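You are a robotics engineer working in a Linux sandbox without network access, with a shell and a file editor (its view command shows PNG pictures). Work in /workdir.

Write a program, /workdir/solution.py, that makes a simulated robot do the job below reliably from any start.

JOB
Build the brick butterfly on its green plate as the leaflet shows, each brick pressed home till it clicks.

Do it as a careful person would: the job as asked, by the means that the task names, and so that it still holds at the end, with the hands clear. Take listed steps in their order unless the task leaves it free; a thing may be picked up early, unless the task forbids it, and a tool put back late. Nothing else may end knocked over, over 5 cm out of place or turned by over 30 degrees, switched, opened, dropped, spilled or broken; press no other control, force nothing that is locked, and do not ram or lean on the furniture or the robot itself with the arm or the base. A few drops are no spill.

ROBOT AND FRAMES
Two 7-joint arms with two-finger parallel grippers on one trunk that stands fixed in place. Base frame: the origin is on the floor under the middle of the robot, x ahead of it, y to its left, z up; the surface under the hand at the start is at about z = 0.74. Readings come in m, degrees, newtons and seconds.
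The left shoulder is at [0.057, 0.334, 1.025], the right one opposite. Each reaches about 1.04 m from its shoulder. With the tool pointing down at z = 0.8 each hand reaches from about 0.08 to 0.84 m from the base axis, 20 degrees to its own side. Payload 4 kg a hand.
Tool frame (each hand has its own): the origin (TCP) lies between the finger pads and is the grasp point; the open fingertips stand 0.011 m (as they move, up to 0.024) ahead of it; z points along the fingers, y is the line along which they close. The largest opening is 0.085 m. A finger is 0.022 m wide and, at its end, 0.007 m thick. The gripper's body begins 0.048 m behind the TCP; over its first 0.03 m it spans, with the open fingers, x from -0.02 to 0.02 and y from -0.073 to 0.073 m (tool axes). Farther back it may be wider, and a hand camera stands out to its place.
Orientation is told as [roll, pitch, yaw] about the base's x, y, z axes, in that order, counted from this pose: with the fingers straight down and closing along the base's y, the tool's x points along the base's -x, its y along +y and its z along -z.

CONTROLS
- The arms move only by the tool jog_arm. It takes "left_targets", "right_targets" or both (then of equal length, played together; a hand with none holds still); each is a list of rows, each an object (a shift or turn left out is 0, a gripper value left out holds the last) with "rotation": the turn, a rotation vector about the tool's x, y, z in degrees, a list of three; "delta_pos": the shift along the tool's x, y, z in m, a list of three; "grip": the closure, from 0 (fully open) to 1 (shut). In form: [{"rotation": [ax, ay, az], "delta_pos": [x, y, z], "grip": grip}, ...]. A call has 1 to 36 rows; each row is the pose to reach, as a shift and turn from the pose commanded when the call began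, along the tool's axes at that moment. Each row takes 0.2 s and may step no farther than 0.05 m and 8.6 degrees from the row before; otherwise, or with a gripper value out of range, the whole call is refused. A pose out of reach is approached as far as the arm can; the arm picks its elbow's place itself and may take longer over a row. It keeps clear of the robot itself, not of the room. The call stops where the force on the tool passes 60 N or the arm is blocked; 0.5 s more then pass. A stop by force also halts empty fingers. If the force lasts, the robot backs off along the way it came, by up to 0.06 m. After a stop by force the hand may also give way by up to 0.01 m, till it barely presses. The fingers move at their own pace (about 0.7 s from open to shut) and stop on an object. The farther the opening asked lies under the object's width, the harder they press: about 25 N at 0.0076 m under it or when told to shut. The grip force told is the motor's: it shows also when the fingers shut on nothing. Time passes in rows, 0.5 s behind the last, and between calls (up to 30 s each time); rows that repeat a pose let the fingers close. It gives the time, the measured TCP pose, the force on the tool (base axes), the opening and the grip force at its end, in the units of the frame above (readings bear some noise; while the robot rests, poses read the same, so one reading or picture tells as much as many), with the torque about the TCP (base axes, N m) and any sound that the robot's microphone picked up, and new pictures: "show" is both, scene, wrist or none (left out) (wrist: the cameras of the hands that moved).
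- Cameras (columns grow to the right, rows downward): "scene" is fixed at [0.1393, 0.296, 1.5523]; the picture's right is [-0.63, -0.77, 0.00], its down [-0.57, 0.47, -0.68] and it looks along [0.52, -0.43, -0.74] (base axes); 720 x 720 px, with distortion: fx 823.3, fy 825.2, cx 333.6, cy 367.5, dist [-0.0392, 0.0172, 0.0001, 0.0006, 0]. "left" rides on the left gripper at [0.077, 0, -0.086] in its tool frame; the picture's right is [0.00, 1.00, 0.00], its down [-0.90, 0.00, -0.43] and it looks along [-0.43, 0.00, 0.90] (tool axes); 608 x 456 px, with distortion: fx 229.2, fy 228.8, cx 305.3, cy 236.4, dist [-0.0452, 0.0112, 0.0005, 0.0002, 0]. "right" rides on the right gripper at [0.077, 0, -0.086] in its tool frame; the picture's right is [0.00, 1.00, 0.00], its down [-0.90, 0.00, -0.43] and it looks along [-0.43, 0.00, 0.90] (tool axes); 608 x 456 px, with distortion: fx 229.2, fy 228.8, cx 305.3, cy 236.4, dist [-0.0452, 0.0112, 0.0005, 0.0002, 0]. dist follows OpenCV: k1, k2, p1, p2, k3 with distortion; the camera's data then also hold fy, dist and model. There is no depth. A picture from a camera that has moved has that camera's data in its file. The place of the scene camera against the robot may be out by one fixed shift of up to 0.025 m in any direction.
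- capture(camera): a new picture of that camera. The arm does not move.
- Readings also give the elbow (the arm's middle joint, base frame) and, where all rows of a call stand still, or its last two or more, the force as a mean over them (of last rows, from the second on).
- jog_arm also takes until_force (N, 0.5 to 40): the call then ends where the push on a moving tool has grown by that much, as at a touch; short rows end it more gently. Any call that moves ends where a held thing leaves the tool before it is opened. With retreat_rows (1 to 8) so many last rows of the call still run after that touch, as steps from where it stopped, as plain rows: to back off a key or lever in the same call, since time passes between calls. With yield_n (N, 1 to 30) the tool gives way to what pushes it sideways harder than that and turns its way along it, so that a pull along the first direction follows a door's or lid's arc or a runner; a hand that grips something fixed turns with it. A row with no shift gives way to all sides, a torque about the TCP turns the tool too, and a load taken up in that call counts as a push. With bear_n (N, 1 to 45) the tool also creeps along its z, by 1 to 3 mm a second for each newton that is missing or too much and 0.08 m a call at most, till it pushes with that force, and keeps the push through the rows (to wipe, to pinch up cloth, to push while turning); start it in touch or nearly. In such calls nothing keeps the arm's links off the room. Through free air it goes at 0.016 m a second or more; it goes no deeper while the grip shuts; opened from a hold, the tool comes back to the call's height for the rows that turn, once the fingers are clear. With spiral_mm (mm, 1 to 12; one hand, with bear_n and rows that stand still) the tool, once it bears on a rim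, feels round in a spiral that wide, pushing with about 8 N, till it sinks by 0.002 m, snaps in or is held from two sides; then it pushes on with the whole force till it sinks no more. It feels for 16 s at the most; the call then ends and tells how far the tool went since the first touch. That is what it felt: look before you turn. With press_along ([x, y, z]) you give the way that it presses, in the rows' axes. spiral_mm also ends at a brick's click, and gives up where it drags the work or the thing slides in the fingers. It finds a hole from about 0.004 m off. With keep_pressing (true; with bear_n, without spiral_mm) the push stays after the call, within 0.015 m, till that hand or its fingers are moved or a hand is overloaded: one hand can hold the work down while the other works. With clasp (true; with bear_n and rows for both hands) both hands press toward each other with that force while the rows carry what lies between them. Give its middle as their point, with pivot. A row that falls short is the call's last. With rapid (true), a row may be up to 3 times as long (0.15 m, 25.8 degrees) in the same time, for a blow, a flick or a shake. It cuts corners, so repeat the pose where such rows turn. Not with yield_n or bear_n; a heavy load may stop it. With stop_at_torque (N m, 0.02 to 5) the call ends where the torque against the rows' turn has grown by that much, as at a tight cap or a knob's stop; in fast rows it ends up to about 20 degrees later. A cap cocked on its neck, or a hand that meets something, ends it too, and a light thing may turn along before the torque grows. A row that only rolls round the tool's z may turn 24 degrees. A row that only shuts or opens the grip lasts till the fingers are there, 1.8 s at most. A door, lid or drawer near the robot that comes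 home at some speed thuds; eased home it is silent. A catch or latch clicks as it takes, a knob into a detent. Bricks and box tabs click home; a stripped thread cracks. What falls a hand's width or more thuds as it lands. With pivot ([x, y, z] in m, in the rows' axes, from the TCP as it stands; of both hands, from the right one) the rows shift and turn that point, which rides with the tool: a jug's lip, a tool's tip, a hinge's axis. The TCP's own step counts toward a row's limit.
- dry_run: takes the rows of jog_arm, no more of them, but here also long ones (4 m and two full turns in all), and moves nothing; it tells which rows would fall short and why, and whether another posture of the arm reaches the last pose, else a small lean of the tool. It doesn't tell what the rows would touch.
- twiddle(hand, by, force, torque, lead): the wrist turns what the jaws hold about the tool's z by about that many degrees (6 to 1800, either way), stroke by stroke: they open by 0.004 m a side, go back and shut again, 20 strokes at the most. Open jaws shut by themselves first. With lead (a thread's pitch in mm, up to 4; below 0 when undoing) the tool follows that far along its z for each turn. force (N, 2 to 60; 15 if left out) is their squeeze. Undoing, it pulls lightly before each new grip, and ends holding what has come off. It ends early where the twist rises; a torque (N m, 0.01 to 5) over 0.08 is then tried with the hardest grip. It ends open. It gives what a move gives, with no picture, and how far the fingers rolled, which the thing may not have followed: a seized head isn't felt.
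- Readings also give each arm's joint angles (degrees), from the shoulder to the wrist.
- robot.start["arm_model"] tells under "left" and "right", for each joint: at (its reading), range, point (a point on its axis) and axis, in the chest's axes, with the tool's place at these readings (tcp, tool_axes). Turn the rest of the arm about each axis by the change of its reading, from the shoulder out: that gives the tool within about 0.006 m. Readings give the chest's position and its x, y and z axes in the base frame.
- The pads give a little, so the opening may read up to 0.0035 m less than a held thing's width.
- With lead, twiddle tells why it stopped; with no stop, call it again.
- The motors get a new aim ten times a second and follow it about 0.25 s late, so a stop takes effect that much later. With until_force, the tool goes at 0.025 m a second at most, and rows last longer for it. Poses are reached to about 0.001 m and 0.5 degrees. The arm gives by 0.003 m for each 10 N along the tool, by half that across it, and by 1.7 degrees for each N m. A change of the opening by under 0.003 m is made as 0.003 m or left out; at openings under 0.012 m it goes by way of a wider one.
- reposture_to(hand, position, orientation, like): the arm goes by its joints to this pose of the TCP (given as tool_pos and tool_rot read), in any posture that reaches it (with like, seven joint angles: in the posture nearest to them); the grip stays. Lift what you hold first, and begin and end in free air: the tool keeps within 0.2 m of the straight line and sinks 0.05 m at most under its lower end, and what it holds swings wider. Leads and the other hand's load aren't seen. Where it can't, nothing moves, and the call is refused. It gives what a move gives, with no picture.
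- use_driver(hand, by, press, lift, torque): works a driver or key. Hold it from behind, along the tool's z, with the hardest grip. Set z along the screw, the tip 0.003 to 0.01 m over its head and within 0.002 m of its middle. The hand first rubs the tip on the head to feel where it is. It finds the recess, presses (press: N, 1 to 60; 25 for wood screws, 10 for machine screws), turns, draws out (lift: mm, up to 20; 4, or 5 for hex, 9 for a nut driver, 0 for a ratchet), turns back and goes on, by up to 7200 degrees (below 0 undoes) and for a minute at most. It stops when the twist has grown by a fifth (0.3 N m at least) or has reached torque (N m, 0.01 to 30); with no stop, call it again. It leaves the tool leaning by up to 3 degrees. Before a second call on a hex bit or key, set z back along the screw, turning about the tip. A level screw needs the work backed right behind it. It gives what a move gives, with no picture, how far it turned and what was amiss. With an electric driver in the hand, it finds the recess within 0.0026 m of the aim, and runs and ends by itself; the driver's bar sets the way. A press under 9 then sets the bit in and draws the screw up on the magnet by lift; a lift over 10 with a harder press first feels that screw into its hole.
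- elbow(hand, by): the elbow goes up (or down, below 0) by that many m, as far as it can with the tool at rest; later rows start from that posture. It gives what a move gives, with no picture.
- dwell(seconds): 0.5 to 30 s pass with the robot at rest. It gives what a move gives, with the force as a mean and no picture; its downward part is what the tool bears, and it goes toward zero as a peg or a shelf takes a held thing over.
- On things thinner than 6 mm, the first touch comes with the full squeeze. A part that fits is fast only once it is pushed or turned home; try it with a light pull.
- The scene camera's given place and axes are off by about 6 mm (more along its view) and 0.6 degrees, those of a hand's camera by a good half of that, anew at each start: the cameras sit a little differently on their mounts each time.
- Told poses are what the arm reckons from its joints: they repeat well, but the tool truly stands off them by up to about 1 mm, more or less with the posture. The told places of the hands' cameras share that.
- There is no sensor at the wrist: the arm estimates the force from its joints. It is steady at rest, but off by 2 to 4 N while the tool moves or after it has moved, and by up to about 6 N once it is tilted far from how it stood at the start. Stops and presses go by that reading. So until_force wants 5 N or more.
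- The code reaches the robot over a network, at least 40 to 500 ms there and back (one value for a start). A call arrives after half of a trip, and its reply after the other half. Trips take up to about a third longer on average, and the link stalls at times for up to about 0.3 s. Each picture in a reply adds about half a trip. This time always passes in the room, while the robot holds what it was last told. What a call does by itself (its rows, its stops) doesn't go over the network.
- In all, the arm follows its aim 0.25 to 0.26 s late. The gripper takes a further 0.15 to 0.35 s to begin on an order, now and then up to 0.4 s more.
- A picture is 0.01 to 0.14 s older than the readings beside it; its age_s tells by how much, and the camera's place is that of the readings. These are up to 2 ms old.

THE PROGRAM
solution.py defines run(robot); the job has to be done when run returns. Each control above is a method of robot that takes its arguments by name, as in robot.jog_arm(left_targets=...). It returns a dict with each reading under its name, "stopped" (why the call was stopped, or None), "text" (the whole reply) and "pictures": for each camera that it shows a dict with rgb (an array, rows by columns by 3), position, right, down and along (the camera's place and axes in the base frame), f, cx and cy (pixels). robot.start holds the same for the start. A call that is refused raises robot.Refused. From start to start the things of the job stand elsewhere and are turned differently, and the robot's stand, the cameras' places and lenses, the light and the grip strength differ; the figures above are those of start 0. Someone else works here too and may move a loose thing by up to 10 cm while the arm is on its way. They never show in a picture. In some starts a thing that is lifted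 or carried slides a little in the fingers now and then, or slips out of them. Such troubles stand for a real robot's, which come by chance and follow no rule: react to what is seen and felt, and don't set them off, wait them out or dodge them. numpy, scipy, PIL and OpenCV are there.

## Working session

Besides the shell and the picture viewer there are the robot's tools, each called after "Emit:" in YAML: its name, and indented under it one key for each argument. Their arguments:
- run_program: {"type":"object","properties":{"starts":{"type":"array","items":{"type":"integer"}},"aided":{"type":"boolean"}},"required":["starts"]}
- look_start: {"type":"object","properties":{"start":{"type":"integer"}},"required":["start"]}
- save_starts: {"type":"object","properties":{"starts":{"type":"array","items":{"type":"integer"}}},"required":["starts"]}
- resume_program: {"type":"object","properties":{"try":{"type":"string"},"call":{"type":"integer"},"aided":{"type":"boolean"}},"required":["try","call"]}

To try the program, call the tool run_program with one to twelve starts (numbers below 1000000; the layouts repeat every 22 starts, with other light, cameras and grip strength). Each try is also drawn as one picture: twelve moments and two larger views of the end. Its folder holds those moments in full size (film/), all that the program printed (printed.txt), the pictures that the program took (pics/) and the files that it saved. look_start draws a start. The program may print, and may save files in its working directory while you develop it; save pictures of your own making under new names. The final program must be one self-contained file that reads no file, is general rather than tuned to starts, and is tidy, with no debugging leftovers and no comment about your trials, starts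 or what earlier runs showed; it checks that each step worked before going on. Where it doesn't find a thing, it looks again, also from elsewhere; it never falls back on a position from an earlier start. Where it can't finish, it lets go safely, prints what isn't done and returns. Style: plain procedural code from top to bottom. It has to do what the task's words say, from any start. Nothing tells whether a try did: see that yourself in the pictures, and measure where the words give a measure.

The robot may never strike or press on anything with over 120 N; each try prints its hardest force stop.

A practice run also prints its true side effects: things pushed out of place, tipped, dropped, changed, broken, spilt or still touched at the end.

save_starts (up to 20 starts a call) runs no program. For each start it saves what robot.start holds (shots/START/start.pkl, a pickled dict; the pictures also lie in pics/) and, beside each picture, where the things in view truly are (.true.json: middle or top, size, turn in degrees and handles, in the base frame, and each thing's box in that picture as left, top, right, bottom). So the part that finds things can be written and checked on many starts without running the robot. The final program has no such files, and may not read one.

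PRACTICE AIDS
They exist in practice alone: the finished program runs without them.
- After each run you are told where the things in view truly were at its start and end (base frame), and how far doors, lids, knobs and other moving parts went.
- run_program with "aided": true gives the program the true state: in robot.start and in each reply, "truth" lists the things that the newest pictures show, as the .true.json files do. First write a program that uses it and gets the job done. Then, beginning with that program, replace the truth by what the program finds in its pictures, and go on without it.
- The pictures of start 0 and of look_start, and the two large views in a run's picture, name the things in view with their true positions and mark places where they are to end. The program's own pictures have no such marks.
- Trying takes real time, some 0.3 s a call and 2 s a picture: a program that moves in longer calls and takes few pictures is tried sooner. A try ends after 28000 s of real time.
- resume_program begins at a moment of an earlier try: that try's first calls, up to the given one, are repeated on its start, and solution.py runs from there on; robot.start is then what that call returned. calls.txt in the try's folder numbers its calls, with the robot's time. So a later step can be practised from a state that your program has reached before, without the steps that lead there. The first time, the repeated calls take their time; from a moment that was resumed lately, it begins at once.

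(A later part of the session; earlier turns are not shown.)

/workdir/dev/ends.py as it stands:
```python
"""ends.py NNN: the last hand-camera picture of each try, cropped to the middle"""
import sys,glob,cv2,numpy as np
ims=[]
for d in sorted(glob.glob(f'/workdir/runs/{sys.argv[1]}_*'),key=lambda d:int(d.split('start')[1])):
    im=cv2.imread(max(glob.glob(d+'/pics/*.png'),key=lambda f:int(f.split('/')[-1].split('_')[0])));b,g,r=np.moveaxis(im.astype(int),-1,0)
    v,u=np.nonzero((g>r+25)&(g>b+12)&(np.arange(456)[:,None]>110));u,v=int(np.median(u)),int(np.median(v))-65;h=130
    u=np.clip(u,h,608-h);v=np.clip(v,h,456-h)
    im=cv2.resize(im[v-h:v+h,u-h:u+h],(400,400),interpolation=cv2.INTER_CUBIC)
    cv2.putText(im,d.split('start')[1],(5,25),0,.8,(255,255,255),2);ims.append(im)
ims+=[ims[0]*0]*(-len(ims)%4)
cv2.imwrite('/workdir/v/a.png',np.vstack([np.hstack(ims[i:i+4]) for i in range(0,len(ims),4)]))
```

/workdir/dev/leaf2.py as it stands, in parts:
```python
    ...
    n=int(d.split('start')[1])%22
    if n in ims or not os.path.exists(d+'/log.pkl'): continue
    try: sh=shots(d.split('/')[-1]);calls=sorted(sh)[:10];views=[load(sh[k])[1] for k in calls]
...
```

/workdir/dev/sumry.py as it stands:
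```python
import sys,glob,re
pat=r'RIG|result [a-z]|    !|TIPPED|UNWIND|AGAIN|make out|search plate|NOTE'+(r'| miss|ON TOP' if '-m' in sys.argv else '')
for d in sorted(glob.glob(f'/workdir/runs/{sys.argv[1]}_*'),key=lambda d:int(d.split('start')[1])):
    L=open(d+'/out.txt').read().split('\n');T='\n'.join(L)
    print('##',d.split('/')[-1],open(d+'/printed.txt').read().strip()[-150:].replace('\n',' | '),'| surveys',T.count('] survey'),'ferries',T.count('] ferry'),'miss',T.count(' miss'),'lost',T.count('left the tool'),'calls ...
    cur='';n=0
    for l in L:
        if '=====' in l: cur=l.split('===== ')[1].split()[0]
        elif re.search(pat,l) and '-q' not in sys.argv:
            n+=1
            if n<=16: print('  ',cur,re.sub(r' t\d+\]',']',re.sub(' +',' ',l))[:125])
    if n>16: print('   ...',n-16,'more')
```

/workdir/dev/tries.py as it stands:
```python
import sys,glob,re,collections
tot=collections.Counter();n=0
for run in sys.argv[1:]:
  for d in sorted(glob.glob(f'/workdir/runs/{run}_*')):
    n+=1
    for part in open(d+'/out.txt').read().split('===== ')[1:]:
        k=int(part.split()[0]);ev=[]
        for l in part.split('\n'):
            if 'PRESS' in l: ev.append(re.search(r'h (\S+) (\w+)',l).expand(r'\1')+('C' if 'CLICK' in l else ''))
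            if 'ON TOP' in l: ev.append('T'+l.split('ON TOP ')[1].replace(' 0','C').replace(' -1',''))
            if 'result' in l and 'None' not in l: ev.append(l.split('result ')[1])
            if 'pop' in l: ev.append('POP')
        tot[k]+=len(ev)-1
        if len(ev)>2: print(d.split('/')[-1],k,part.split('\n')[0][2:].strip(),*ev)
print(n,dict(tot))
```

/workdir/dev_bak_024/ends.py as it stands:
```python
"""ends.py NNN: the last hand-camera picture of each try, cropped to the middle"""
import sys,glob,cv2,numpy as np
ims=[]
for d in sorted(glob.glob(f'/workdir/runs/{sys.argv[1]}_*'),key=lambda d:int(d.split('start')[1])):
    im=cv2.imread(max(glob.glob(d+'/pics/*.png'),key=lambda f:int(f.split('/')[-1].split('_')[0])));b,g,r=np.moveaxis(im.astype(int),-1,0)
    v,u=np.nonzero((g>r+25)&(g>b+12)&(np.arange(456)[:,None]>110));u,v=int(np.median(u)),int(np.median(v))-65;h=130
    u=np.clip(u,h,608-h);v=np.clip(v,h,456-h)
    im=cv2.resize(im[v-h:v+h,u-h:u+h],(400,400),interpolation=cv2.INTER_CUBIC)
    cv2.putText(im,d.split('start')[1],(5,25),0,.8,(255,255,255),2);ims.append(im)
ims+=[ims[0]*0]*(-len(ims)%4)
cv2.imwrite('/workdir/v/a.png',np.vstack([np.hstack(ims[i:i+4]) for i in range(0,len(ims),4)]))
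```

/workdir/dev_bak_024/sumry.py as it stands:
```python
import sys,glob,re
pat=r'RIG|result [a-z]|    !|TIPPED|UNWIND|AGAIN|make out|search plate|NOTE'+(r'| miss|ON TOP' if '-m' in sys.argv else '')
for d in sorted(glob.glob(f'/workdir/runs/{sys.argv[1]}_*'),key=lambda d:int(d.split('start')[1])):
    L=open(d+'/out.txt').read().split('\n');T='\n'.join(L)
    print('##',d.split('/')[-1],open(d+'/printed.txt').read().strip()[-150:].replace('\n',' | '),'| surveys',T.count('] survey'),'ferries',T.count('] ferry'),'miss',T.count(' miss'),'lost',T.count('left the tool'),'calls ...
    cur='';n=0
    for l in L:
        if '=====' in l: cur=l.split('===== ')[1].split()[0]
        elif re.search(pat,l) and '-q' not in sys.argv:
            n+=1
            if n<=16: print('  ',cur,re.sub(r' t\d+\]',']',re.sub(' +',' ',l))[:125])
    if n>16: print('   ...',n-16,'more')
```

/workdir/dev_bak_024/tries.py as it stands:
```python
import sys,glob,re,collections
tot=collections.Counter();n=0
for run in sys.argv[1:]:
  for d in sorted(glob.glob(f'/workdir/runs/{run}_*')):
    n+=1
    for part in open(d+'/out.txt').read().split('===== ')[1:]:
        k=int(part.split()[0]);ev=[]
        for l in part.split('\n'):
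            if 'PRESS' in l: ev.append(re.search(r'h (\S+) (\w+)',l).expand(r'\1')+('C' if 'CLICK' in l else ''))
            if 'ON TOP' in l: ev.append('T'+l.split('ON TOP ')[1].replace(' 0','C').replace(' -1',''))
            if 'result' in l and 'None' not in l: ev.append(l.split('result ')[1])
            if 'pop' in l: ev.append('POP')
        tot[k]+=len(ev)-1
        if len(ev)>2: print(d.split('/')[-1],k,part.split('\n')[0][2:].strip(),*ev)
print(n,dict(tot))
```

Emit:
run_program:
  starts: [67,68,70,71,73,74,76,78,80,85,86,87]

```text
start 67: the program ran to its end; ended at 1335 s after 625 calls; force stops 0; side effects: none; picture: runs/025_start67/film.png
truly, at the start (base frame, m): green base plate middle [0.711, -0.193, 0.745], turned 87.0 degrees; black two-by-three brick middle [0.718, 0.258, 0.752], turned 165.0 degrees; black two-by-three brick middle [0.524, -0.116, 0.752], turned -127.0 degrees; purple two-by-three brick middle [0.735, -0.002, 0.752], turned -121.0 degrees; purple two-by-three brick middle [0.652, 0.239, 0.752], turned -85.0 degrees; orange two-by-two brick middle [0.534, -0.288, 0.752], turned -23.0 degrees; orange two-by-two brick middle [0.567, -0.533, 0.752], turned -22.0 degrees; purple two-by-three brick middle [0.652, -0.514, 0.752], turned -163.0 degrees; purple two-by-three brick middle [0.815, 0.051, 0.752], turned -71.0 degrees; orange two-by-two sloped brick middle [0.789, -0.321, 0.752], turned -178.0 degrees; orange two-by-two sloped brick middle [0.718, -0.071, 0.752], turned 145.0 degrees; pink two-by-two brick middle [0.705, -0.374, 0.752], turned -30.0 degrees; pink two-by-two brick middle [0.828, 0.125, 0.752], turned 58.0 degrees; black two-by-two sloped brick middle [0.688, -0.584, 0.752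], turned -89.0 degrees; yellow two-by-two brick middle [0.625, -0.442, 0.752], turned 87.0 degrees; black two-by-two brick middle [0.54, -0.18, 0.752], turned -173.0 degrees
truly, at the end (base frame, m): green base plate middle [0.678, -0.21, 0.745], turned 88.0 degrees; black two-by-three brick middle [0.655, -0.209, 0.758], turned 178.0 degrees; black two-by-three brick middle [0.702, -0.211, 0.758], turned 178.0 degrees; purple two-by-three brick middle [0.693, -0.251, 0.758], turned -92.0 degrees; purple two-by-three brick middle [0.729, -0.156, 0.758], turned -92.0 degrees; orange two-by-two brick middle [0.648, -0.177, 0.758], turned 88.0 degrees; orange two-by-two brick middle [0.645, -0.241, 0.758], turned 88.0 degrees; purple two-by-three brick middle [0.696, -0.171, 0.758], turned -92.0 degrees; orange two-by-two sloped brick middle [0.645, -0.241, 0.777], turned -92.0 degrees; orange two-by-two sloped brick middle [0.648, -0.177, 0.777], turned 88.0 degrees; pink two-by-two brick middle [0.712, -0.163, 0.777], turned -2.0 degrees; pink two-by-two brick middle [0.709, -0.259, 0.777], turned 88.0 degrees; black two-by-two sloped brick middle [0.71, -0.211, 0.797], turned 178.0 degrees; yellow two-by-two brick middle [0.679, -0.21, 0.777], turned 88.0 degrees; black two-by-two brick middle [0.71, -0.211, 0.777], turned 178.0 degrees; white round brick middle [0.716, -0.268, 0.797], turned 61.0 degrees
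The butterfly is built.

start 68: the program ran to its end; ended at 1109 s after 593 calls; force stops 0; side effects: none; picture: runs/025_start68/film.png
truly, at the start (base frame, m): green base plate middle [0.702, -0.218, 0.745], turned 88.0 degrees; black two-by-three brick middle [0.684, 0.296, 0.752], turned -11.0 degrees; black two-by-three brick middle [0.593, -0.343, 0.752], turned -172.0 degrees; purple two-by-three brick middle [0.631, -0.081, 0.752], turned 115.0 degrees; purple two-by-three brick middle [0.826, 0.133, 0.752], turned 176.0 degrees; orange two-by-two brick middle [0.535, -0.298, 0.752], turned -179.0 degrees; orange two-by-two brick middle [0.699, -0.468, 0.752], turned -57.0 degrees; purple two-by-three brick middle [0.792, -0.466, 0.752], turned -93.0 degrees; purple two-by-three brick middle [0.622, 0.008, 0.752], turned -129.0 degrees; orange two-by-two sloped brick middle [0.57, -0.239, 0.752], turned 129.0 degrees; orange two-by-two sloped brick middle [0.519, 0.288, 0.752], turned 105.0 degrees; pink two-by-two brick middle [0.549, -0.416, 0.752], turned -111.0 degrees; pink two-by-two brick middle [0.55, -0.138, 0.752], turned 113.0 degrees; black two-by-two sloped brick middle [0.609, -0.503, 0.752], turned 175.0 degrees; yellow two-by-two brick middle [0.845, -0.333, 0.752], turned 65.0 degrees; black two-by-two brick middle [0.836, -0.135, 0.752], turned 57.0 degrees
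truly, at the end (base frame, m): green base plate middle [0.676, -0.218, 0.745], turned 88.0 degrees; orange two-by-two brick middle [0.643, -0.249, 0.758], turned 88.0 degrees; red round brick middle [0.715, -0.228, 0.816], turned 51.0 degrees
The butterfly is built.

start 70: the program ran to its end; ended at 1746 s after 783 calls; force stops 0; side effects: none; picture: runs/025_start70/film.png
truly, at the start (base frame, m): green base plate middle [0.747, -0.302, 0.745], turned -35.0 degrees; black two-by-three brick middle [0.614, 0.045, 0.752], turned -18.0 degrees; black two-by-three brick middle [0.596, -0.257, 0.752], turned -3.0 degrees; purple two-by-three brick middle [0.58, 0.127, 0.752], turned 63.0 degrees; purple two-by-three brick middle [0.801, 0.119, 0.752], turned -117.0 degrees; orange two-by-two brick middle [0.716, -0.506, 0.752], turned 157.0 degrees; orange two-by-two brick middle [0.558, -0.31, 0.752], turned -9.0 degrees; purple two-by-three brick middle [0.571, -0.467, 0.752], turned -54.0 degrees; purple two-by-three brick middle [0.801, -0.118, 0.752], turned -128.0 degrees; orange two-by-two sloped brick middle [0.561, -0.382, 0.752], turned -121.0 degrees; orange two-by-two sloped brick middle [0.547, -0.186, 0.752], turned -87.0 degrees; pink two-by-two brick middle [0.562, -0.639, 0.752], turned 5.0 degrees; pink two-by-two brick middle [0.585, 0.202, 0.752], turned 109.0 degrees; black two-by-two sloped brick middle [0.637, -0.503, 0.752], turned 12.0 degrees; yellow two-by-two brick middle [0.79, -0.478, 0.752], turned -81.0 degrees; black two-by-two brick middle [0.727, -0.096, 0.752], turned 41.0 degrees
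truly, at the end (base frame, m): green base plate middle [0.683, -0.361, 0.745], turned -34.0 degrees; black two-by-three brick middle [0.664, -0.347, 0.758], turned -34.0 degrees; purple two-by-three brick middle [0.674, -0.403, 0.758], turned 56.0 degrees; purple two-by-three brick middle [0.692, -0.434, 0.758], turned -124.0 degrees; orange two-by-two brick middle [0.639, -0.369, 0.758], turned -124.0 degrees; orange two-by-two brick middle [0.675, -0.316, 0.758], turned 56.0 degrees; purple two-by-three brick middle [0.719, -0.337, 0.758], turned 56.0 degrees; purple two-by-three brick middle [0.755, -0.341, 0.758], turned -124.0 degrees; orange two-by-two sloped brick middle [0.675, -0.316, 0.777], turned 56.0 degrees; orange two-by-two sloped brick middle [0.639, -0.369, 0.777], turned -124.0 degrees; pink two-by-two brick middle [0.737, -0.339, 0.777], turned -34.0 degrees; pink two-by-two brick middle [0.683, -0.418, 0.777], turned 56.0 degrees; black two-by-two sloped brick middle [0.657, -0.343, 0.777], turned 146.0 degrees; yellow two-by-two brick middle [0.683, -0.361, 0.777], turned -124.0 degrees; black two-by-two brick middle [0.71, -0.379, 0.777], turned -34.0 degrees; white round brick middle [0.748, -0.337, 0.797], turned 150.0 degrees
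The butterfly is built.

start 71: the program ran to its end; ended at 1364 s after 683 calls; force stops 0; side effects: none; picture: runs/025_start71/film.png
truly, at the start (base frame, m): green base plate middle [0.759, -0.181, 0.745], turned 171.0 degrees; black two-by-three brick middle [0.706, 0.036, 0.752], turned -180.0 degrees; black two-by-three brick middle [0.832, -0.425, 0.752], turned 88.0 degrees; purple two-by-three brick middle [0.671, 0.178, 0.752], turned -79.0 degrees; purple two-by-three brick middle [0.737, 0.277, 0.752], turned -127.0 degrees; orange two-by-two brick middle [0.659, -0.673, 0.752], turned 109.0 degrees; orange two-by-two brick middle [0.788, -0.354, 0.752], turned -133.0 degrees; purple two-by-three brick middle [0.721, -0.583, 0.752], turned 97.0 degrees; purple two-by-three brick middle [0.561, 0.049, 0.752], turned 54.0 degrees; orange two-by-two sloped brick middle [0.64, -0.486, 0.752], turned -171.0 degrees; orange two-by-two sloped brick middle [0.686, -0.034, 0.752], turned 58.0 degrees; pink two-by-two brick middle [0.603, -0.327, 0.752], turned 90.0 degrees; pink two-by-two brick middle [0.609, 0.144, 0.752], turned -81.0 degrees; black two-by-two sloped brick middle [0.554, -0.227, 0.752], turned -177.0 degrees; yellow two-by-two brick middle [0.58, -0.165, 0.752], turned 113.0 degrees; black two-by-two brick middle [0.807, 0.079, 0.752], turned 35.0 degrees
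truly, at the end (base frame, m): green base plate middle [0.673, -0.219, 0.745], turned 171.0 degrees; black two-by-three brick middle [0.697, -0.223, 0.758], turned 171.0 degrees; black two-by-three brick middle [0.65, -0.216, 0.758], turned 171.0 degrees; purple two-by-three brick middle [0.729, -0.172, 0.758], turned -99.0 degrees; purple two-by-three brick middle [0.712, -0.282, 0.758], turned -99.0 degrees; orange two-by-two brick middle [0.647, -0.183, 0.758], turned 171.0 degrees; orange two-by-two brick middle [0.637, -0.246, 0.758], turned -99.0 degrees; purple two-by-three brick middle [0.683, -0.261, 0.758], turned -99.0 degrees; purple two-by-three brick middle [0.695, -0.182, 0.758], turned 81.0 degrees; orange two-by-two sloped brick middle [0.647, -0.183, 0.777], turned 81.0 degrees; orange two-by-two sloped brick middle [0.637, -0.246, 0.777], turned -99.0 degrees; pink two-by-two brick middle [0.712, -0.177, 0.777], turned -9.0 degrees; pink two-by-two brick middle [0.697, -0.272, 0.777], turned 171.0 degrees; black two-by-two sloped brick middle [0.642, -0.215, 0.777], turned 171.0 degrees; yellow two-by-two brick middle [0.673, -0.219, 0.777], turned 81.0 degrees; black two-by-two brick middle [0.705, -0.224, 0.777], turned -9.0 degrees
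The butterfly is built.

start 73: the program ran to its end; ended at 1259 s after 588 calls; force stops 0; side effects: none; picture: runs/025_start73/film.png
truly, at the start (base frame, m): green base plate middle [0.761, -0.176, 0.745], turned 86.0 degrees; black two-by-three brick middle [0.62, -0.106, 0.752], turned 159.0 degrees; black two-by-three brick middle [0.803, -0.404, 0.752], turned 100.0 degrees; purple two-by-three brick middle [0.846, 0.11, 0.752], turned -137.0 degrees; purple two-by-three brick middle [0.571, 0.028, 0.752], turned -103.0 degrees; orange two-by-two brick middle [0.658, -0.661, 0.752], turned 160.0 degrees; orange two-by-two brick middle [0.574, -0.601, 0.752], turned 20.0 degrees; purple two-by-three brick middle [0.675, -0.496, 0.752], turned -114.0 degrees; purple two-by-three brick middle [0.663, 0.089, 0.752], turned -31.0 degrees; orange two-by-two sloped brick middle [0.542, -0.231, 0.752], turned -41.0 degrees; orange two-by-two sloped brick middle [0.677, 0.246, 0.752], turned 32.0 degrees; pink two-by-two brick middle [0.611, -0.288, 0.752], turned 141.0 degrees; pink two-by-two brick middle [0.601, -0.223, 0.752], turned 127.0 degrees; black two-by-two sloped brick middle [0.543, -0.294, 0.752], turned -164.0 degrees; yellow two-by-two brick middle [0.605, -0.345, 0.752], turned -84.0 degrees; black two-by-two brick middle [0.574, 0.114, 0.752], turned -134.0 degrees
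truly, at the end (base frame, m): green base plate middle [0.672, -0.21, 0.745], turned 92.0 degrees; black two-by-three brick middle [0.696, -0.209, 0.758], turned -178.0 degrees; black two-by-three brick middle [0.648, -0.211, 0.758], turned -178.0 degrees; purple two-by-three brick middle [0.722, -0.264, 0.758], turned -88.0 degrees; purple two-by-three brick middle [0.687, -0.17, 0.758], turned -88.0 degrees; orange two-by-two brick middle [0.642, -0.243, 0.758], turned -88.0 degrees; orange two-by-two brick middle [0.639, -0.179, 0.758], turned -178.0 degrees; purple two-by-three brick middle [0.69, -0.25, 0.758], turned -88.0 degrees; purple two-by-three brick middle [0.718, -0.152, 0.758], turned -88.0 degrees; orange two-by-two sloped brick middle [0.639, -0.179, 0.777], turned 92.0 degrees; orange two-by-two sloped brick middle [0.642, -0.243, 0.777], turned -88.0 degrees; pink two-by-two brick middle [0.706, -0.257, 0.777], turned 92.0 degrees; pink two-by-two brick middle [0.703, -0.161, 0.777], turned 92.0 degrees; black two-by-two sloped brick middle [0.64, -0.211, 0.777], turned -178.0 degrees; yellow two-by-two brick middle [0.672, -0.21, 0.777], turned -88.0 degrees; black two-by-two brick middle [0.704, -0.209, 0.777], turned -178.0 degrees
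The butterfly is built.

start 74: the program ran to its end; ended at 1586 s after 821 calls; force stops 0; side effects: none; picture: runs/025_start74/film.png
truly, at the start (base frame, m): green base plate middle [0.743, -0.171, 0.745], turned 8.0 degrees; black two-by-three brick middle [0.641, 0.07, 0.752], turned -1.0 degrees; black two-by-three brick middle [0.73, -0.413, 0.752], turned -17.0 degrees; purple two-by-three brick middle [0.578, -0.078, 0.752], turned -56.0 degrees; purple two-by-three brick middle [0.745, 0.166, 0.752], turned -92.0 degrees; orange two-by-two brick middle [0.572, -0.313, 0.752], turned 2.0 degrees; orange two-by-two brick middle [0.67, -0.474, 0.752], turned 143.0 degrees; purple two-by-three brick middle [0.577, -0.383, 0.752], turned -94.0 degrees; purple two-by-three brick middle [0.543, 0.188, 0.752], turned 38.0 degrees; orange two-by-two sloped brick middle [0.687, -0.61, 0.752], turned -70.0 degrees; orange two-by-two sloped brick middle [0.537, 0.063, 0.752], turned -99.0 degrees; pink two-by-two brick middle [0.566, -0.468, 0.752], turned -124.0 degrees; pink two-by-two brick middle [0.739, -0.044, 0.752], turned 2.0 degrees; black two-by-two sloped brick middle [0.591, -0.53, 0.752], turned 30.0 degrees; yellow two-by-two brick middle [0.553, -0.223, 0.752], turned -128.0 degrees; black two-by-two brick middle [0.879, 0.019, 0.752], turned 174.0 degrees
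truly, at the end (base frame, m): green base plate middle [0.677, -0.191, 0.745], turned 8.0 degrees; black two-by-three brick middle [0.653, -0.194, 0.758], turned 8.0 degrees; purple two-by-three brick middle [0.732, -0.24, 0.758], turned -82.0 degrees; orange two-by-two brick middle [0.64, -0.164, 0.758], turned 98.0 degrees; purple two-by-three brick middle [0.687, -0.149, 0.758], turned 98.0 degrees; purple two-by-three brick middle [0.716, -0.129, 0.758], turned 98.0 degrees; orange two-by-two sloped brick middle [0.649, -0.227, 0.777], turned -82.0 degrees; orange two-by-two sloped brick middle [0.64, -0.164, 0.777], turned 98.0 degrees; pink two-by-two brick middle [0.702, -0.139, 0.777], turned -82.0 degrees; pink two-by-two brick middle [0.715, -0.234, 0.777], turned 8.0 degrees; black two-by-two sloped brick middle [0.645, -0.196, 0.777], turned -172.0 degrees; yellow two-by-two brick middle [0.677, -0.191, 0.777], turned -172.0 degrees; black two-by-two brick middle [0.708, -0.187, 0.777], turned -82.0 degrees; white round brick middle [0.708, -0.13, 0.797], turned 18.0 degrees; white round brick middle [0.724, -0.241, 0.797], turned 52.0 degrees; black two-by-two sloped brick middle [0.708, -0.187, 0.796], turned -172.0 degrees
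The butterfly is built.

start 76: the program ran to its end; ended at 1506 s after 693 calls; force stops 0; side effects: none; picture: runs/025_start76/film.png
truly, at the start (base frame, m): green base plate middle [0.742, -0.084, 0.745], turned -106.0 degrees; black two-by-three brick middle [0.855, 0.068, 0.752], turned 24.0 degrees; black two-by-three brick middle [0.619, -0.272, 0.752], turned -95.0 degrees; purple two-by-three brick middle [0.556, 0.101, 0.752], turned 71.0 degrees; purple two-by-three brick middle [0.848, 0.207, 0.752], turned -15.0 degrees; orange two-by-two brick middle [0.68, -0.552, 0.752], turned -142.0 degrees; orange two-by-two brick middle [0.877, -0.269, 0.752], turned -1.0 degrees; purple two-by-three brick middle [0.774, -0.425, 0.752], turned 11.0 degrees; purple two-by-three brick middle [0.709, 0.094, 0.752], turned 68.0 degrees; orange two-by-two sloped brick middle [0.605, -0.072, 0.752], turned 175.0 degrees; orange two-by-two sloped brick middle [0.756, 0.302, 0.752], turned -71.0 degrees; pink two-by-two brick middle [0.682, -0.491, 0.752], turned -45.0 degrees; pink two-by-two brick middle [0.575, 0.194, 0.752], turned 80.0 degrees; black two-by-two sloped brick middle [0.522, -0.316, 0.752], turned 169.0 degrees; yellow two-by-two brick middle [0.71, -0.281, 0.752], turned -87.0 degrees; black two-by-two brick middle [0.655, 0.311, 0.752], turned 126.0 degrees
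truly, at the end (base frame, m): green base plate middle [0.646, -0.135, 0.745], turned -100.0 degrees; black two-by-three brick middle [0.622, -0.131, 0.758], turned -10.0 degrees; black two-by-three brick middle [0.669, -0.139, 0.758], turned 170.0 degrees; purple two-by-three brick middle [0.668, -0.098, 0.758], turned 80.0 degrees; purple two-by-three brick middle [0.684, -0.198, 0.758], turned -100.0 degrees; orange two-by-two brick middle [0.62, -0.098, 0.758], turned -100.0 degrees; orange two-by-two brick middle [0.609, -0.161, 0.758], turned 80.0 degrees; purple two-by-three brick middle [0.655, -0.177, 0.758], turned 80.0 degrees; purple two-by-three brick middle [0.702, -0.088, 0.758], turned 80.0 degrees; orange two-by-two sloped brick middle [0.62, -0.098, 0.777], turned 81.0 degrees; orange two-by-two sloped brick middle [0.609, -0.161, 0.777], turned -100.0 degrees; pink two-by-two brick middle [0.685, -0.093, 0.777], turned -10.0 degrees; pink two-by-two brick middle [0.669, -0.188, 0.777], turned -10.0 degrees; black two-by-two sloped brick middle [0.614, -0.13, 0.777], turned 170.0 degrees; yellow two-by-two brick middle [0.646, -0.135, 0.777], turned -100.0 degrees; black two-by-two brick middle [0.677, -0.14, 0.777], turned -10.0 degrees
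The butterfly is built.

start 78: the program ran to its end; ended at 1326 s after 643 calls; force stops 0; side effects: none; picture: runs/025_start78/film.png
truly, at the start (base frame, m): green base plate middle [0.701, -0.341, 0.745], turned -168.0 degrees; black two-by-three brick middle [0.784, -0.103, 0.752], turned -110.0 degrees; black two-by-three brick middle [0.811, -0.62, 0.752], turned 53.0 degrees; purple two-by-three brick middle [0.55, -0.062, 0.752], turned -31.0 degrees; purple two-by-three brick middle [0.709, -0.05, 0.752], turned -27.0 degrees; orange two-by-two brick middle [0.893, -0.48, 0.752], turned -132.0 degrees; orange two-by-two brick middle [0.55, -0.321, 0.752], turned -131.0 degrees; purple two-by-three brick middle [0.59, -0.491, 0.752], turned -7.0 degrees; purple two-by-three brick middle [0.549, 0.027, 0.752], turned 80.0 degrees; orange two-by-two sloped brick middle [0.693, -0.48, 0.752], turned 63.0 degrees; orange two-by-two sloped brick middle [0.737, -0.177, 0.752], turned 109.0 degrees; pink two-by-two brick middle [0.702, -0.555, 0.752], turned -107.0 degrees; pink two-by-two brick middle [0.784, 0.066, 0.752], turned 34.0 degrees; black two-by-two sloped brick middle [0.578, -0.683, 0.752], turned -179.0 degrees; yellow two-by-two brick middle [0.536, -0.417, 0.752], turned 99.0 degrees; black two-by-two brick middle [0.687, 0.042, 0.752], turned -122.0 degrees
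truly, at the end (base frame, m): green base plate middle [0.682, -0.343, 0.745], turned -168.0 degrees; black two-by-three brick middle [0.659, -0.348, 0.758], turned -168.0 degrees; purple two-by-three brick middle [0.706, -0.379, 0.758], turned -78.0 degrees; orange two-by-two brick middle [0.657, -0.381, 0.758], turned -168.0 degrees; orange two-by-two brick middle [0.645, -0.318, 0.758], turned -168.0 degrees; purple two-by-three brick middle [0.69, -0.301, 0.758], turned -78.0 degrees; purple two-by-three brick middle [0.718, -0.279, 0.758], turned 102.0 degrees; orange two-by-two sloped brick middle [0.645, -0.318, 0.777], turned 102.0 degrees; orange two-by-two sloped brick middle [0.657, -0.381, 0.777], turned -78.0 degrees; pink two-by-two brick middle [0.704, -0.29, 0.777], turned -78.0 degrees; pink two-by-two brick middle [0.723, -0.384, 0.777], turned 12.0 degrees; black two-by-two sloped brick middle [0.714, -0.337, 0.797], turned -169.0 degrees; yellow two-by-two brick middle [0.682, -0.343, 0.777], turned 101.0 degrees; black two-by-two brick middle [0.714, -0.337, 0.777], turned -168.0 degrees; white round brick middle [0.71, -0.28, 0.797], turned 164.0 degrees; white round brick middle [0.733, -0.39, 0.797], turned 25.0 degrees
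The butterfly is built.

start 80: the program ran to its end; ended at 1714 s after 879 calls; force stops 0; side effects: none; picture: runs/025_start80/film.png
truly, at the start (base frame, m): green base plate middle [0.651, -0.212, 0.745], turned 33.0 degrees; black two-by-three brick middle [0.642, 0.257, 0.752], turned -164.0 degrees; black two-by-three brick middle [0.605, -0.444, 0.752], turned 63.0 degrees; purple two-by-three brick middle [0.639, 0.131, 0.752], turned 153.0 degrees; purple two-by-three brick middle [0.568, 0.159, 0.752], turned 107.0 degrees; orange two-by-two brick middle [0.801, -0.514, 0.752], turned -63.0 degrees; orange two-by-two brick middle [0.675, -0.369, 0.752], turned -33.0 degrees; purple two-by-three brick middle [0.652, -0.668, 0.752], turned -95.0 degrees; purple two-by-three brick middle [0.585, -0.053, 0.752], turned -76.0 degrees; orange two-by-two sloped brick middle [0.873, -0.453, 0.752], turned 160.0 degrees; orange two-by-two sloped brick middle [0.838, 0.175, 0.752], turned 66.0 degrees; pink two-by-two brick middle [0.747, -0.36, 0.752], turned 71.0 degrees; pink two-by-two brick middle [0.516, 0.069, 0.752], turned -176.0 degrees; black two-by-two sloped brick middle [0.667, -0.598, 0.752], turned 7.0 degrees; yellow two-by-two brick middle [0.801, -0.057, 0.752], turned 149.0 degrees; black two-by-two brick middle [0.721, 0.196, 0.752], turned 5.0 degrees
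truly, at the end (base frame, m): green base plate middle [0.652, -0.212, 0.745], turned 33.0 degrees; black two-by-three brick middle [0.632, -0.225, 0.758], turned -147.0 degrees; black two-by-three brick middle [0.673, -0.199, 0.758], turned 33.0 degrees; purple two-by-three brick middle [0.723, -0.233, 0.758], turned 123.0 degrees; purple two-by-three brick middle [0.663, -0.139, 0.758], turned 123.0 degrees; orange two-by-two brick middle [0.643, -0.256, 0.758], turned -147.0 degrees; orange two-by-two brick middle [0.608, -0.202, 0.758], turned -57.0 degrees; purple two-by-three brick middle [0.687, -0.237, 0.758], turned 123.0 degrees; purple two-by-three brick middle [0.644, -0.17, 0.758], turned 123.0 degrees; orange two-by-two sloped brick middle [0.608, -0.202, 0.777], turned 123.0 degrees; orange two-by-two sloped brick middle [0.643, -0.256, 0.777], turned -57.0 degrees; pink two-by-two brick middle [0.705, -0.235, 0.777], turned 123.0 degrees; pink two-by-two brick middle [0.653, -0.154, 0.777], turned -147.0 degrees; black two-by-two sloped brick middle [0.679, -0.195, 0.797], turned -147.0 degrees; yellow two-by-two brick middle [0.652, -0.212, 0.777], turned 123.0 degrees; black two-by-two brick middle [0.679, -0.195, 0.777], turned -57.0 degrees
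The butterfly is built.

start 85: the program ran to its end; ended at 1358 s after 688 calls; force stops 0; side effects: none; picture: runs/025_start85/film.png
truly, at the start (base frame, m): green base plate middle [0.703, -0.122, 0.745], turned -170.0 degrees; black two-by-three brick middle [0.616, 0.152, 0.752], turned 106.0 degrees; black two-by-three brick middle [0.729, -0.351, 0.752], turned 129.0 degrees; purple two-by-three brick middle [0.73, 0.11, 0.752], turned -113.0 degrees; purple two-by-three brick middle [0.636, 0.023, 0.752], turned 162.0 degrees; orange two-by-two brick middle [0.784, -0.253, 0.752], turned 161.0 degrees; orange two-by-two brick middle [0.664, -0.295, 0.752], turned 23.0 degrees; purple two-by-three brick middle [0.57, -0.034, 0.752], turned 80.0 degrees; purple two-by-three brick middle [0.845, 0.246, 0.752], turned -43.0 degrees; orange two-by-two sloped brick middle [0.568, -0.195, 0.752], turned -35.0 degrees; orange two-by-two sloped brick middle [0.831, 0.009, 0.752], turned -26.0 degrees; pink two-by-two brick middle [0.645, -0.38, 0.752], turned -100.0 degrees; pink two-by-two brick middle [0.775, 0.407, 0.752], turned 30.0 degrees; black two-by-two sloped brick middle [0.559, -0.511, 0.752], turned 6.0 degrees; yellow two-by-two brick middle [0.594, -0.614, 0.752], turned -170.0 degrees; black two-by-two brick middle [0.572, 0.268, 0.752], turned 55.0 degrees
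truly, at the end (base frame, m): green base plate middle [0.667, -0.138, 0.745], turned -170.0 degrees; black two-by-three brick middle [0.644, -0.142, 0.758], turned -170.0 degrees; purple two-by-three brick middle [0.69, -0.174, 0.758], turned -80.0 degrees; purple two-by-three brick middle [0.724, -0.184, 0.758], turned 100.0 degrees; orange two-by-two brick middle [0.641, -0.175, 0.758], turned -80.0 degrees; orange two-by-two brick middle [0.63, -0.112, 0.758], turned 100.0 degrees; purple two-by-three brick middle [0.676, -0.096, 0.758], turned 100.0 degrees; purple two-by-three brick middle [0.704, -0.074, 0.758], turned -80.0 degrees; orange two-by-two sloped brick middle [0.63, -0.112, 0.777], turned 100.0 degrees; orange two-by-two sloped brick middle [0.641, -0.175, 0.777], turned -80.0 degrees; pink two-by-two brick middle [0.69, -0.085, 0.777], turned -80.0 degrees; pink two-by-two brick middle [0.707, -0.179, 0.777], turned -80.0 degrees; black two-by-two sloped brick middle [0.699, -0.132, 0.797], turned -170.0 degrees; yellow two-by-two brick middle [0.667, -0.138, 0.777], turned -170.0 degrees; white round brick middle [0.717, -0.186, 0.797], turned 151.0 degrees; white round brick middle [0.697, -0.075, 0.797], turned 103.0 degrees
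The butterfly is built.

start 86: the program ran to its end; ended at 1629 s after 764 calls; force stops 0; side effects: none; picture: runs/025_start86/film.png
truly, at the start (base frame, m): green base plate middle [0.782, -0.27, 0.745], turned -176.0 degrees; black two-by-three brick middle [0.807, -0.082, 0.752], turned -168.0 degrees; black two-by-three brick middle [0.758, -0.482, 0.752], turned -14.0 degrees; purple two-by-three brick middle [0.688, 0.108, 0.752], turned -14.0 degrees; purple two-by-three brick middle [0.742, 0.239, 0.752], turned -8.0 degrees; orange two-by-two brick middle [0.676, -0.77, 0.752], turned 58.0 degrees; orange two-by-two brick middle [0.633, -0.277, 0.752], turned 99.0 degrees; purple two-by-three brick middle [0.764, -0.572, 0.752], turned -54.0 degrees; purple two-by-three brick middle [0.635, -0.175, 0.752], turned -173.0 degrees; orange two-by-two sloped brick middle [0.559, -0.273, 0.752], turned 42.0 degrees; orange two-by-two sloped brick middle [0.7, -0.022, 0.752], turned -87.0 degrees; pink two-by-two brick middle [0.656, -0.535, 0.752], turned 62.0 degrees; pink two-by-two brick middle [0.591, -0.07, 0.752], turned -18.0 degrees; black two-by-two sloped brick middle [0.653, -0.436, 0.752], turned -115.0 degrees; yellow two-by-two brick middle [0.644, -0.685, 0.752], turned -141.0 degrees; black two-by-two brick middle [0.701, -0.079, 0.752], turned 21.0 degrees
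truly, at the end (base frame, m): green base plate middle [0.696, -0.307, 0.745], turned -175.0 degrees; black two-by-three brick middle [0.672, -0.309, 0.758], turned -175.0 degrees; purple two-by-three brick middle [0.739, -0.247, 0.758], turned -85.0 degrees; orange two-by-two brick middle [0.667, -0.342, 0.758], turned 5.0 degrees; orange two-by-two brick middle [0.662, -0.278, 0.758], turned -175.0 degrees; purple two-by-three brick middle [0.716, -0.346, 0.758], turned -85.0 degrees; purple two-by-three brick middle [0.709, -0.266, 0.758], turned -85.0 degrees; orange two-by-two sloped brick middle [0.662, -0.278, 0.777], turned 95.0 degrees; orange two-by-two sloped brick middle [0.667, -0.342, 0.777], turned -85.0 degrees; pink two-by-two brick middle [0.732, -0.352, 0.777], turned 95.0 degrees; pink two-by-two brick middle [0.724, -0.257, 0.777], turned 5.0 degrees; black two-by-two sloped brick middle [0.728, -0.304, 0.797], turned -175.0 degrees; yellow two-by-two brick middle [0.696, -0.307, 0.777], turned -85.0 degrees; black two-by-two brick middle [0.728, -0.304, 0.777], turned 5.0 degrees; white round brick middle [0.731, -0.248, 0.797], turned -72.0 degrees; white round brick middle [0.741, -0.36, 0.797], turned -178.0 degrees
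The butterfly is built.

start 87: the program ran to its end; ended at 1540 s after 799 calls; force stops 0; side effects: none; picture: runs/025_start87/film.png
truly, at the start (base frame, m): green base plate middle [0.678, -0.14, 0.745], turned 57.0 degrees; black two-by-three brick middle [0.564, 0.289, 0.752], turned 134.0 degrees; black two-by-three brick middle [0.655, 0.096, 0.752], turned 39.0 degrees; purple two-by-three brick middle [0.734, 0.301, 0.752], turned 61.0 degrees; purple two-by-three brick middle [0.576, 0.095, 0.752], turned 33.0 degrees; orange two-by-two brick middle [0.868, -0.218, 0.752], turned 101.0 degrees; orange two-by-two brick middle [0.736, -0.399, 0.752], turned 97.0 degrees; purple two-by-three brick middle [0.82, -0.434, 0.752], turned -88.0 degrees; purple two-by-three brick middle [0.717, 0.182, 0.752], turned -85.0 degrees; orange two-by-two sloped brick middle [0.638, -0.391, 0.752], turned 138.0 degrees; orange two-by-two sloped brick middle [0.836, 0.083, 0.752], turned -19.0 degrees; pink two-by-two brick middle [0.674, -0.63, 0.752], turned 113.0 degrees; pink two-by-two brick middle [0.601, 0.219, 0.752], turned 38.0 degrees; black two-by-two sloped brick middle [0.538, -0.396, 0.752], turned 65.0 degrees; yellow two-by-two brick middle [0.75, 0.058, 0.752], turned 136.0 degrees; black two-by-two brick middle [0.527, -0.142, 0.752], turned 176.0 degrees
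truly, at the end (base frame, m): green base plate middle [0.653, -0.179, 0.745], turned 59.0 degrees; black two-by-three brick middle [0.632, -0.167, 0.758], turned 149.0 degrees; black two-by-three brick middle [0.673, -0.192, 0.758], turned -31.0 degrees; purple two-by-three brick middle [0.665, -0.252, 0.758], turned 59.0 degrees; purple two-by-three brick middle [0.687, -0.153, 0.758], turned 59.0 degrees; orange two-by-two brick middle [0.609, -0.19, 0.758], turned 149.0 degrees; orange two-by-two brick middle [0.642, -0.135, 0.758], turned 149.0 degrees; purple two-by-three brick middle [0.646, -0.222, 0.758], turned 59.0 degrees; purple two-by-three brick middle [0.723, -0.156, 0.758], turned -121.0 degrees; orange two-by-two sloped brick middle [0.642, -0.135, 0.777], turned 59.0 degrees; orange two-by-two sloped brick middle [0.609, -0.19, 0.777], turned -121.0 degrees; pink two-by-two brick middle [0.705, -0.155, 0.777], turned 59.0 degrees; pink two-by-two brick middle [0.655, -0.237, 0.777], turned -31.0 degrees; black two-by-two sloped brick middle [0.626, -0.163, 0.777], turned 149.0 degrees; yellow two-by-two brick middle [0.653, -0.179, 0.777], turned 59.0 degrees; black two-by-two brick middle [0.68, -0.196, 0.777], turned 149.0 degrees
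The butterfly is built.
```

```bash
cd /workdir && python dev/sumry.py 025 | grep -v "search plate\|held thing left" | cut -c1-150; python dev/tries.py 025; python dev/ends.py 025
```

```text
## 025_start67 The butterfly is built. | surveys 1 ferries 10 miss 1 lost 0 calls [624 t1330
   8 [300] result askew
   8 [316] result askew
## 025_start68 The butterfly is built. | surveys 1 ferries 9 miss 2 lost 0 calls [592 t1104
## 025_start70 The butterfly is built. | surveys 3 ferries 9 miss 9 lost 1 calls [782 t1740
   1 [89] make out black
   1 [129] result lost
   1 [170] make out black | 2x3 [ 652. -295. 763.] up [0.01 0.01 1. ] sc 40.0 sh 0.81 | 2x3 [ 652. -295. 763.] up [0.01 0. 1. ] sc
   1 [170] ferry black 2x3 [ 0.65 -0.29] TIPPED ('right', '0', '0.064 0.02')
   8 [373] result askew
   15 [597] make out white | round [ 596. -117. 752.] up [-0.01 -0.02 1. ] sc 12.3 sh 0.76 | round [ 596. -117. 752.] up [-0.01 -0.
   16 [670] ! right heard: pop off 0.3
   17 [708] ! right heard: pop off 0.5
## 025_start71 The butterfly is built. | surveys 2 ferries 11 miss 2 lost 1 calls [682 t1358
   3 [163] result lost
   3 [204] make out purple | 2x3 [ 686. -287. 762.] up [ 0.01 -0. 1. ] sc 62.1 sh 0.78 | 2x3 [ 686. -287. 762.] up [ 0.01 -0. 1. ]
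   3 [204] ferry purple 2x3 [ 0.69 -0.29] TIPPED ('right', '-0', '0.048 0.21')
   17 [596] result askew
## 025_start73 The butterfly is built. | surveys 1 ferries 9 miss 2 lost 0 calls [587 t1254
   16 [488] make out white | round [724. 215. 753.] up [-0.03 0.01 1. ] sc 11.2 sh 0.66 | round [724. 215. 753.] up [-0.03 -0. 1. ]
## 025_start74 The butterfly is built. | surveys 4 ferries 10 miss 5 lost 3 calls [820 t1581
   9 [293] result lost
   14 [460] make out black | 2x2 [878. 18. 752.] up [ 0. -0. 1.] sc 35.5 sh 0.75 | 2x2 [878. 18. 752.] up [ 0. -0. 1.] sc 35.5 sh 0
   18 [677] result lost
   18 [742] make out red | round [ 556. -136. 749.] up [-0.88 -0.47 0.05] sc 16.0 sh 0.80 | round [ 556. -135. 748.] up [-0.89 -0.4
   18 [742] ferry red round [ 0.56 -0.14] TIPPED ('left', '-30', '0.032 2.12')
   18 [770] ! right heard: pop off 0.4
   18 [776] ! right heard: pop off 0.2
   18 [780] AGAIN 18
## 025_start76 The butterfly is built. | surveys 2 ferries 12 miss 4 lost 0 calls [692 t1500
   0 [47] make out red
   14 [504] result askew
   14 [537] ! right heard: pop off 0.4
## 025_start78 The butterfly is built. | surveys 2 ferries 8 miss 2 lost 0 calls [642 t1320
   3 [143] result askew
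   5 [203] make out orange
   5 [249] result askew
## 025_start80 The butterfly is built. | surveys 6 ferries 13 miss 4 lost 5 calls [878 t1709
   5 [203] result lost
   8 [339] result lost
   16 [641] make out white | round [771. -14. 748.] up [-0.98 -0.22 -0.02] sc 14.8 sh 0.87 | round [771. -14. 748.] up [-0.97 -0.22
   16 [641] ferry white round [ 0.77 -0.01] TIPPED ('left', '-30', '0.031 2.47')
   18 [721] result lost
   18 [764] make out red | round [647. -77. 748.] up [-0.85 0.53 0.05] sc 15.1 sh 0.73 | round [647. -77. 748.] up [-0.85 0.52 0.04
   18 [764] ferry red round [ 0.65 -0.08] TIPPED ('right', '-15', '0.032 1.46')
   ... 3 more
## 025_start85 The butterfly is built. | surveys 2 ferries 13 miss 4 lost 0 calls [687 t1353
   3 [151] make out purple
## 025_start86 The butterfly is built. | surveys 2 ferries 10 miss 6 lost 1 calls [763 t1623
   1 [118] result askew
   5 [241] result askew
   10 [418] result askew
   19 [664] result lost
## 025_start87 The butterfly is built. | surveys 4 ferries 15 miss 2 lost 3 calls [798 t1535
   3 [165] result lost
   3 [206] make out purple | 2x3 [ 672. -295. 757.] up [ 0.09 -0.36 0.93] sc 66.3 sh 0.76 | 2x3 [ 672. -295. 757.] up [ 0.09 -0.36
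   3 [206] ferry purple 2x3 [ 0.67 -0.3 ] TIPPED ('right', '0', '0.064 0.05')
   3 [256] make out purple | 2x3 [ 612. -277. 755.] up [-0.07 -0.11 0.99] sc 78.2 sh 0.94 | 2x3 [ 612. -277. 755.] up [-0.07 -0.11
   3 [256] ferry purple 2x3 [ 0.61 -0.28] TIPPED ('right', '0', '0.048 0.36')
   5 [374] result askew
025_start67 8 orange slope askew askew 0.5C
025_start70 8 orange slope askew 6.9 -0.5C
025_start70 9 orange slope 4.2 4.2 3.9 T-0.2C
025_start70 16 white round 6.3 3.8 3.8 -0.3C POP T0.1C
025_start70 17 black slope 4.0 0.0C POP T-0.2C
025_start73 12 black slope 19.4 19.3 -0.8C
025_start74 15 white round 4.1 4.4 4.3 0.2C
025_start74 18 red round lost POP 0.6 POP T0.4 T0.3C
025_start76 14 black 2x2 askew 3.7 0.0C POP T0.5C
025_start85 15 white round 4.6 3.6 3.6 -0.3C
025_start86 9 orange slope 6.7 3.5 3.4 T-0.4C
025_start86 16 white round 6.2 3.9 3.9 -0.3C
12 {0: 1, 1: 2, 2: 1, 3: 4, 4: 0, 5: 5, 6: 0, 7: 0, 8: 7, 9: 7, 10: 1, 11: 0, 12: 2, 13: 0, 14: 5, 15: 8, 16: 9, 17: 5, 18: 9, 19: 6}
```

View /workdir/v/a.png

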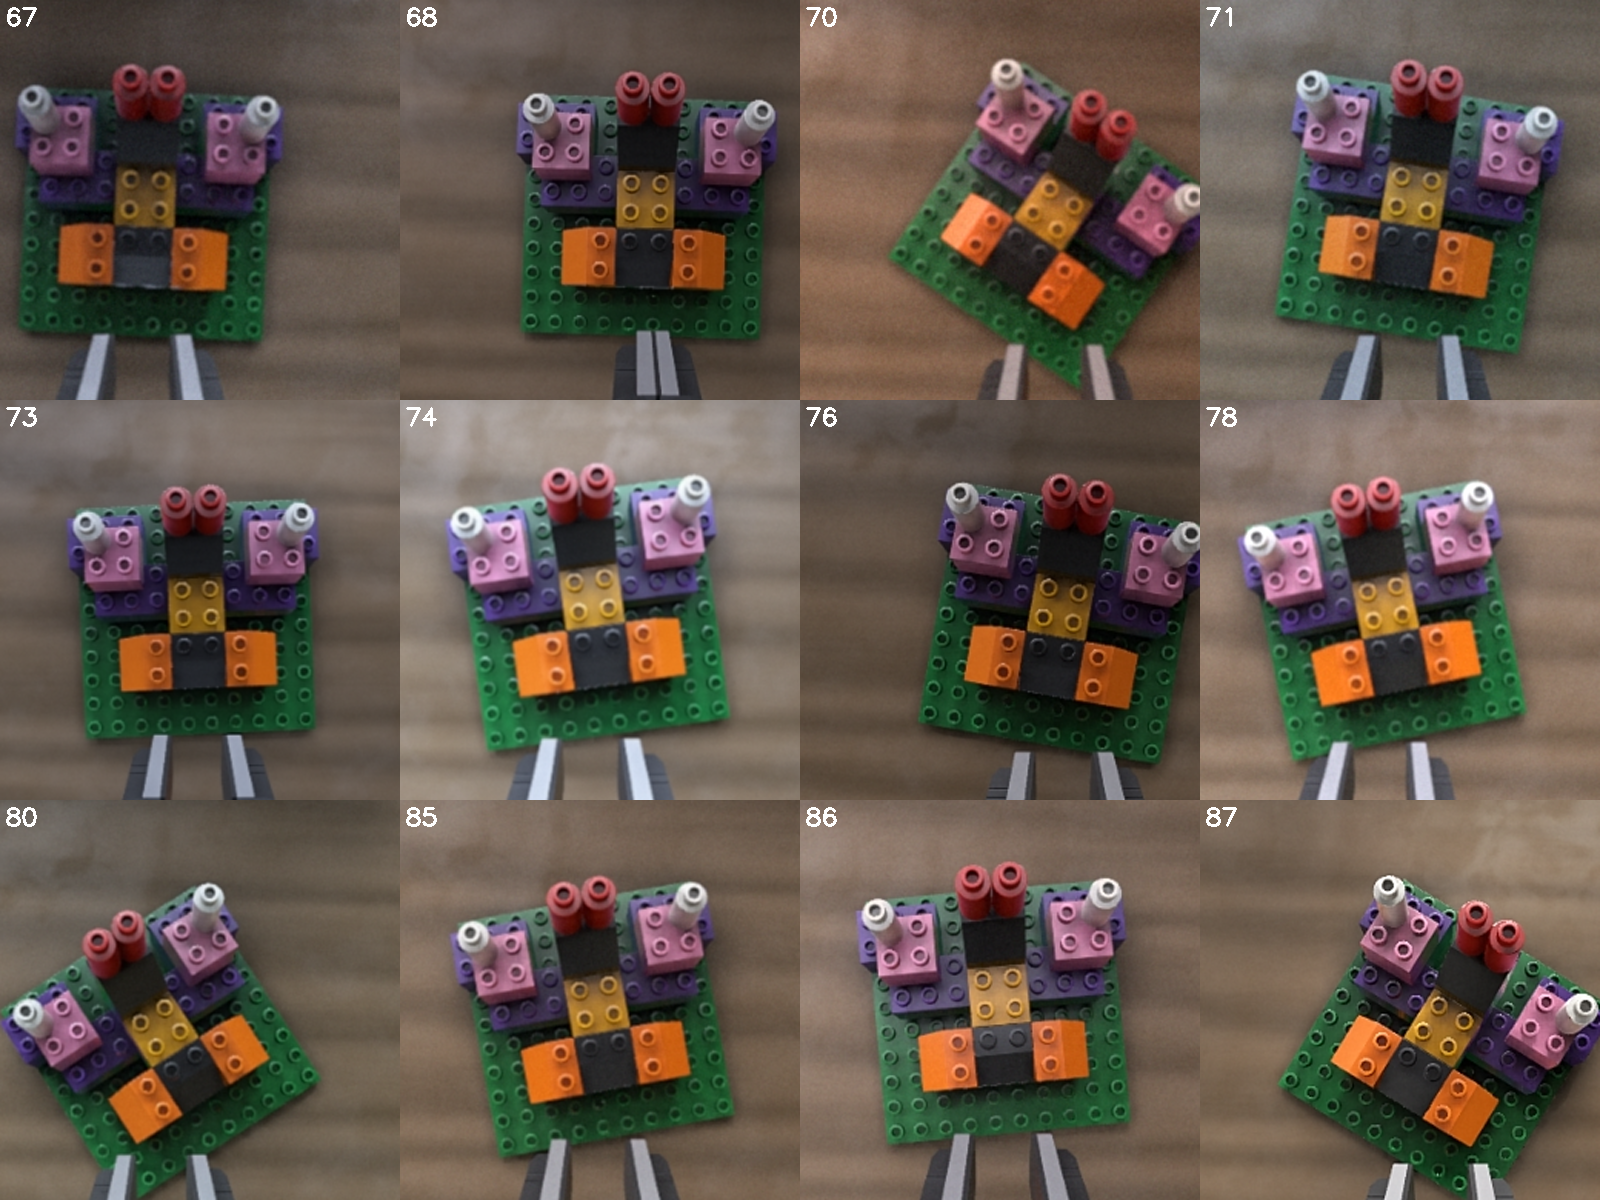

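```bash
cd /workdir && awk -F'[][ ]' '$2>=762 && $2<=792' runs/025_start74/out.txt | grep -v 'plate \[\|held free' | cut -c1-130; cd dev; cat sounds.py; python sounds.py 025 2>&1 | cut -c1-160 | head -30; sed -i 's/if n in ims or/if n<19 or n in ims or/' leaf2.py; python leaf2.py
```

```text
[769 t1489]     stage 1 h 0.6 F [1.6 1.1 2.5] xy [-0.34  0.16] r 0.68 0
[770 t1490]     ! right heard: pop off 0.4
[770 t1490]   PRESS round [0. 0.] off [ 0.25 -0.4 ] h 0.6 miss
[775 t1499]     stage 1 h 0.4 F [1.4 0.1 2.1] xy [-0.57 -0.71] r 0.68 0
[776 t1500]     ! right heard: pop off 0.2
[776 t1500]   ON TOP 0.4 -1
[777 t1501] result None
[780 t1507]   AGAIN 18
[785 t1518]     stage 1 h 0.3 F [0.  0.2 3.3] xy [ 0.14 -0.05] r 0.67 0
[786 t1519]   ON TOP 0.3 0
[790 t1525] ===== 19 red round
[792 t1530]   identify red | round [643.4 167.4 740.6   4. ] sc 5.2 cov 2.2 sh 1.00 st [26]
[792 t1530] ferry red round [0.64 0.17]  ('right', '15', '0.031 0.25')
import sys,re,pickle,glob
for run in sys.argv[1:]:
    L=pickle.load(open(f'/workdir/runs/{run}/log.pkl','rb'))
    print(run,{k for r in L for k in r['reading']} if 0 else '')
    T=open(f'/workdir/runs/{run}/out.txt').read().split('\n')
    marks=[(int(re.match(r'\[(\d+)',l)[1]),l.split('===== ')[1].split()[0]) for l in T if '=====' in l]
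    o=[]
    for r in L:
        if 'pic' not in r and r['reading'].get('heard'): o.append('%s@%d:%s'%([m for c,m in marks if c<r['call']][-1],r['call'],r['reading']['heard']))
    print(' '.join(o))
Traceback (most recent call last):
  File "/workdir/dev/sounds.py", line 3, in <module>
    L=pickle.load(open(f'/workdir/runs/{run}/log.pkl','rb'))
                  ~~~~^^^^^^^^^^^^^^^^^^^^^^^^^^^^^^^^^^^^^
FileNotFoundError: [Errno 2] No such file or directory: '/workdir/runs/025/log.pkl'
[19, 20, 21]
```

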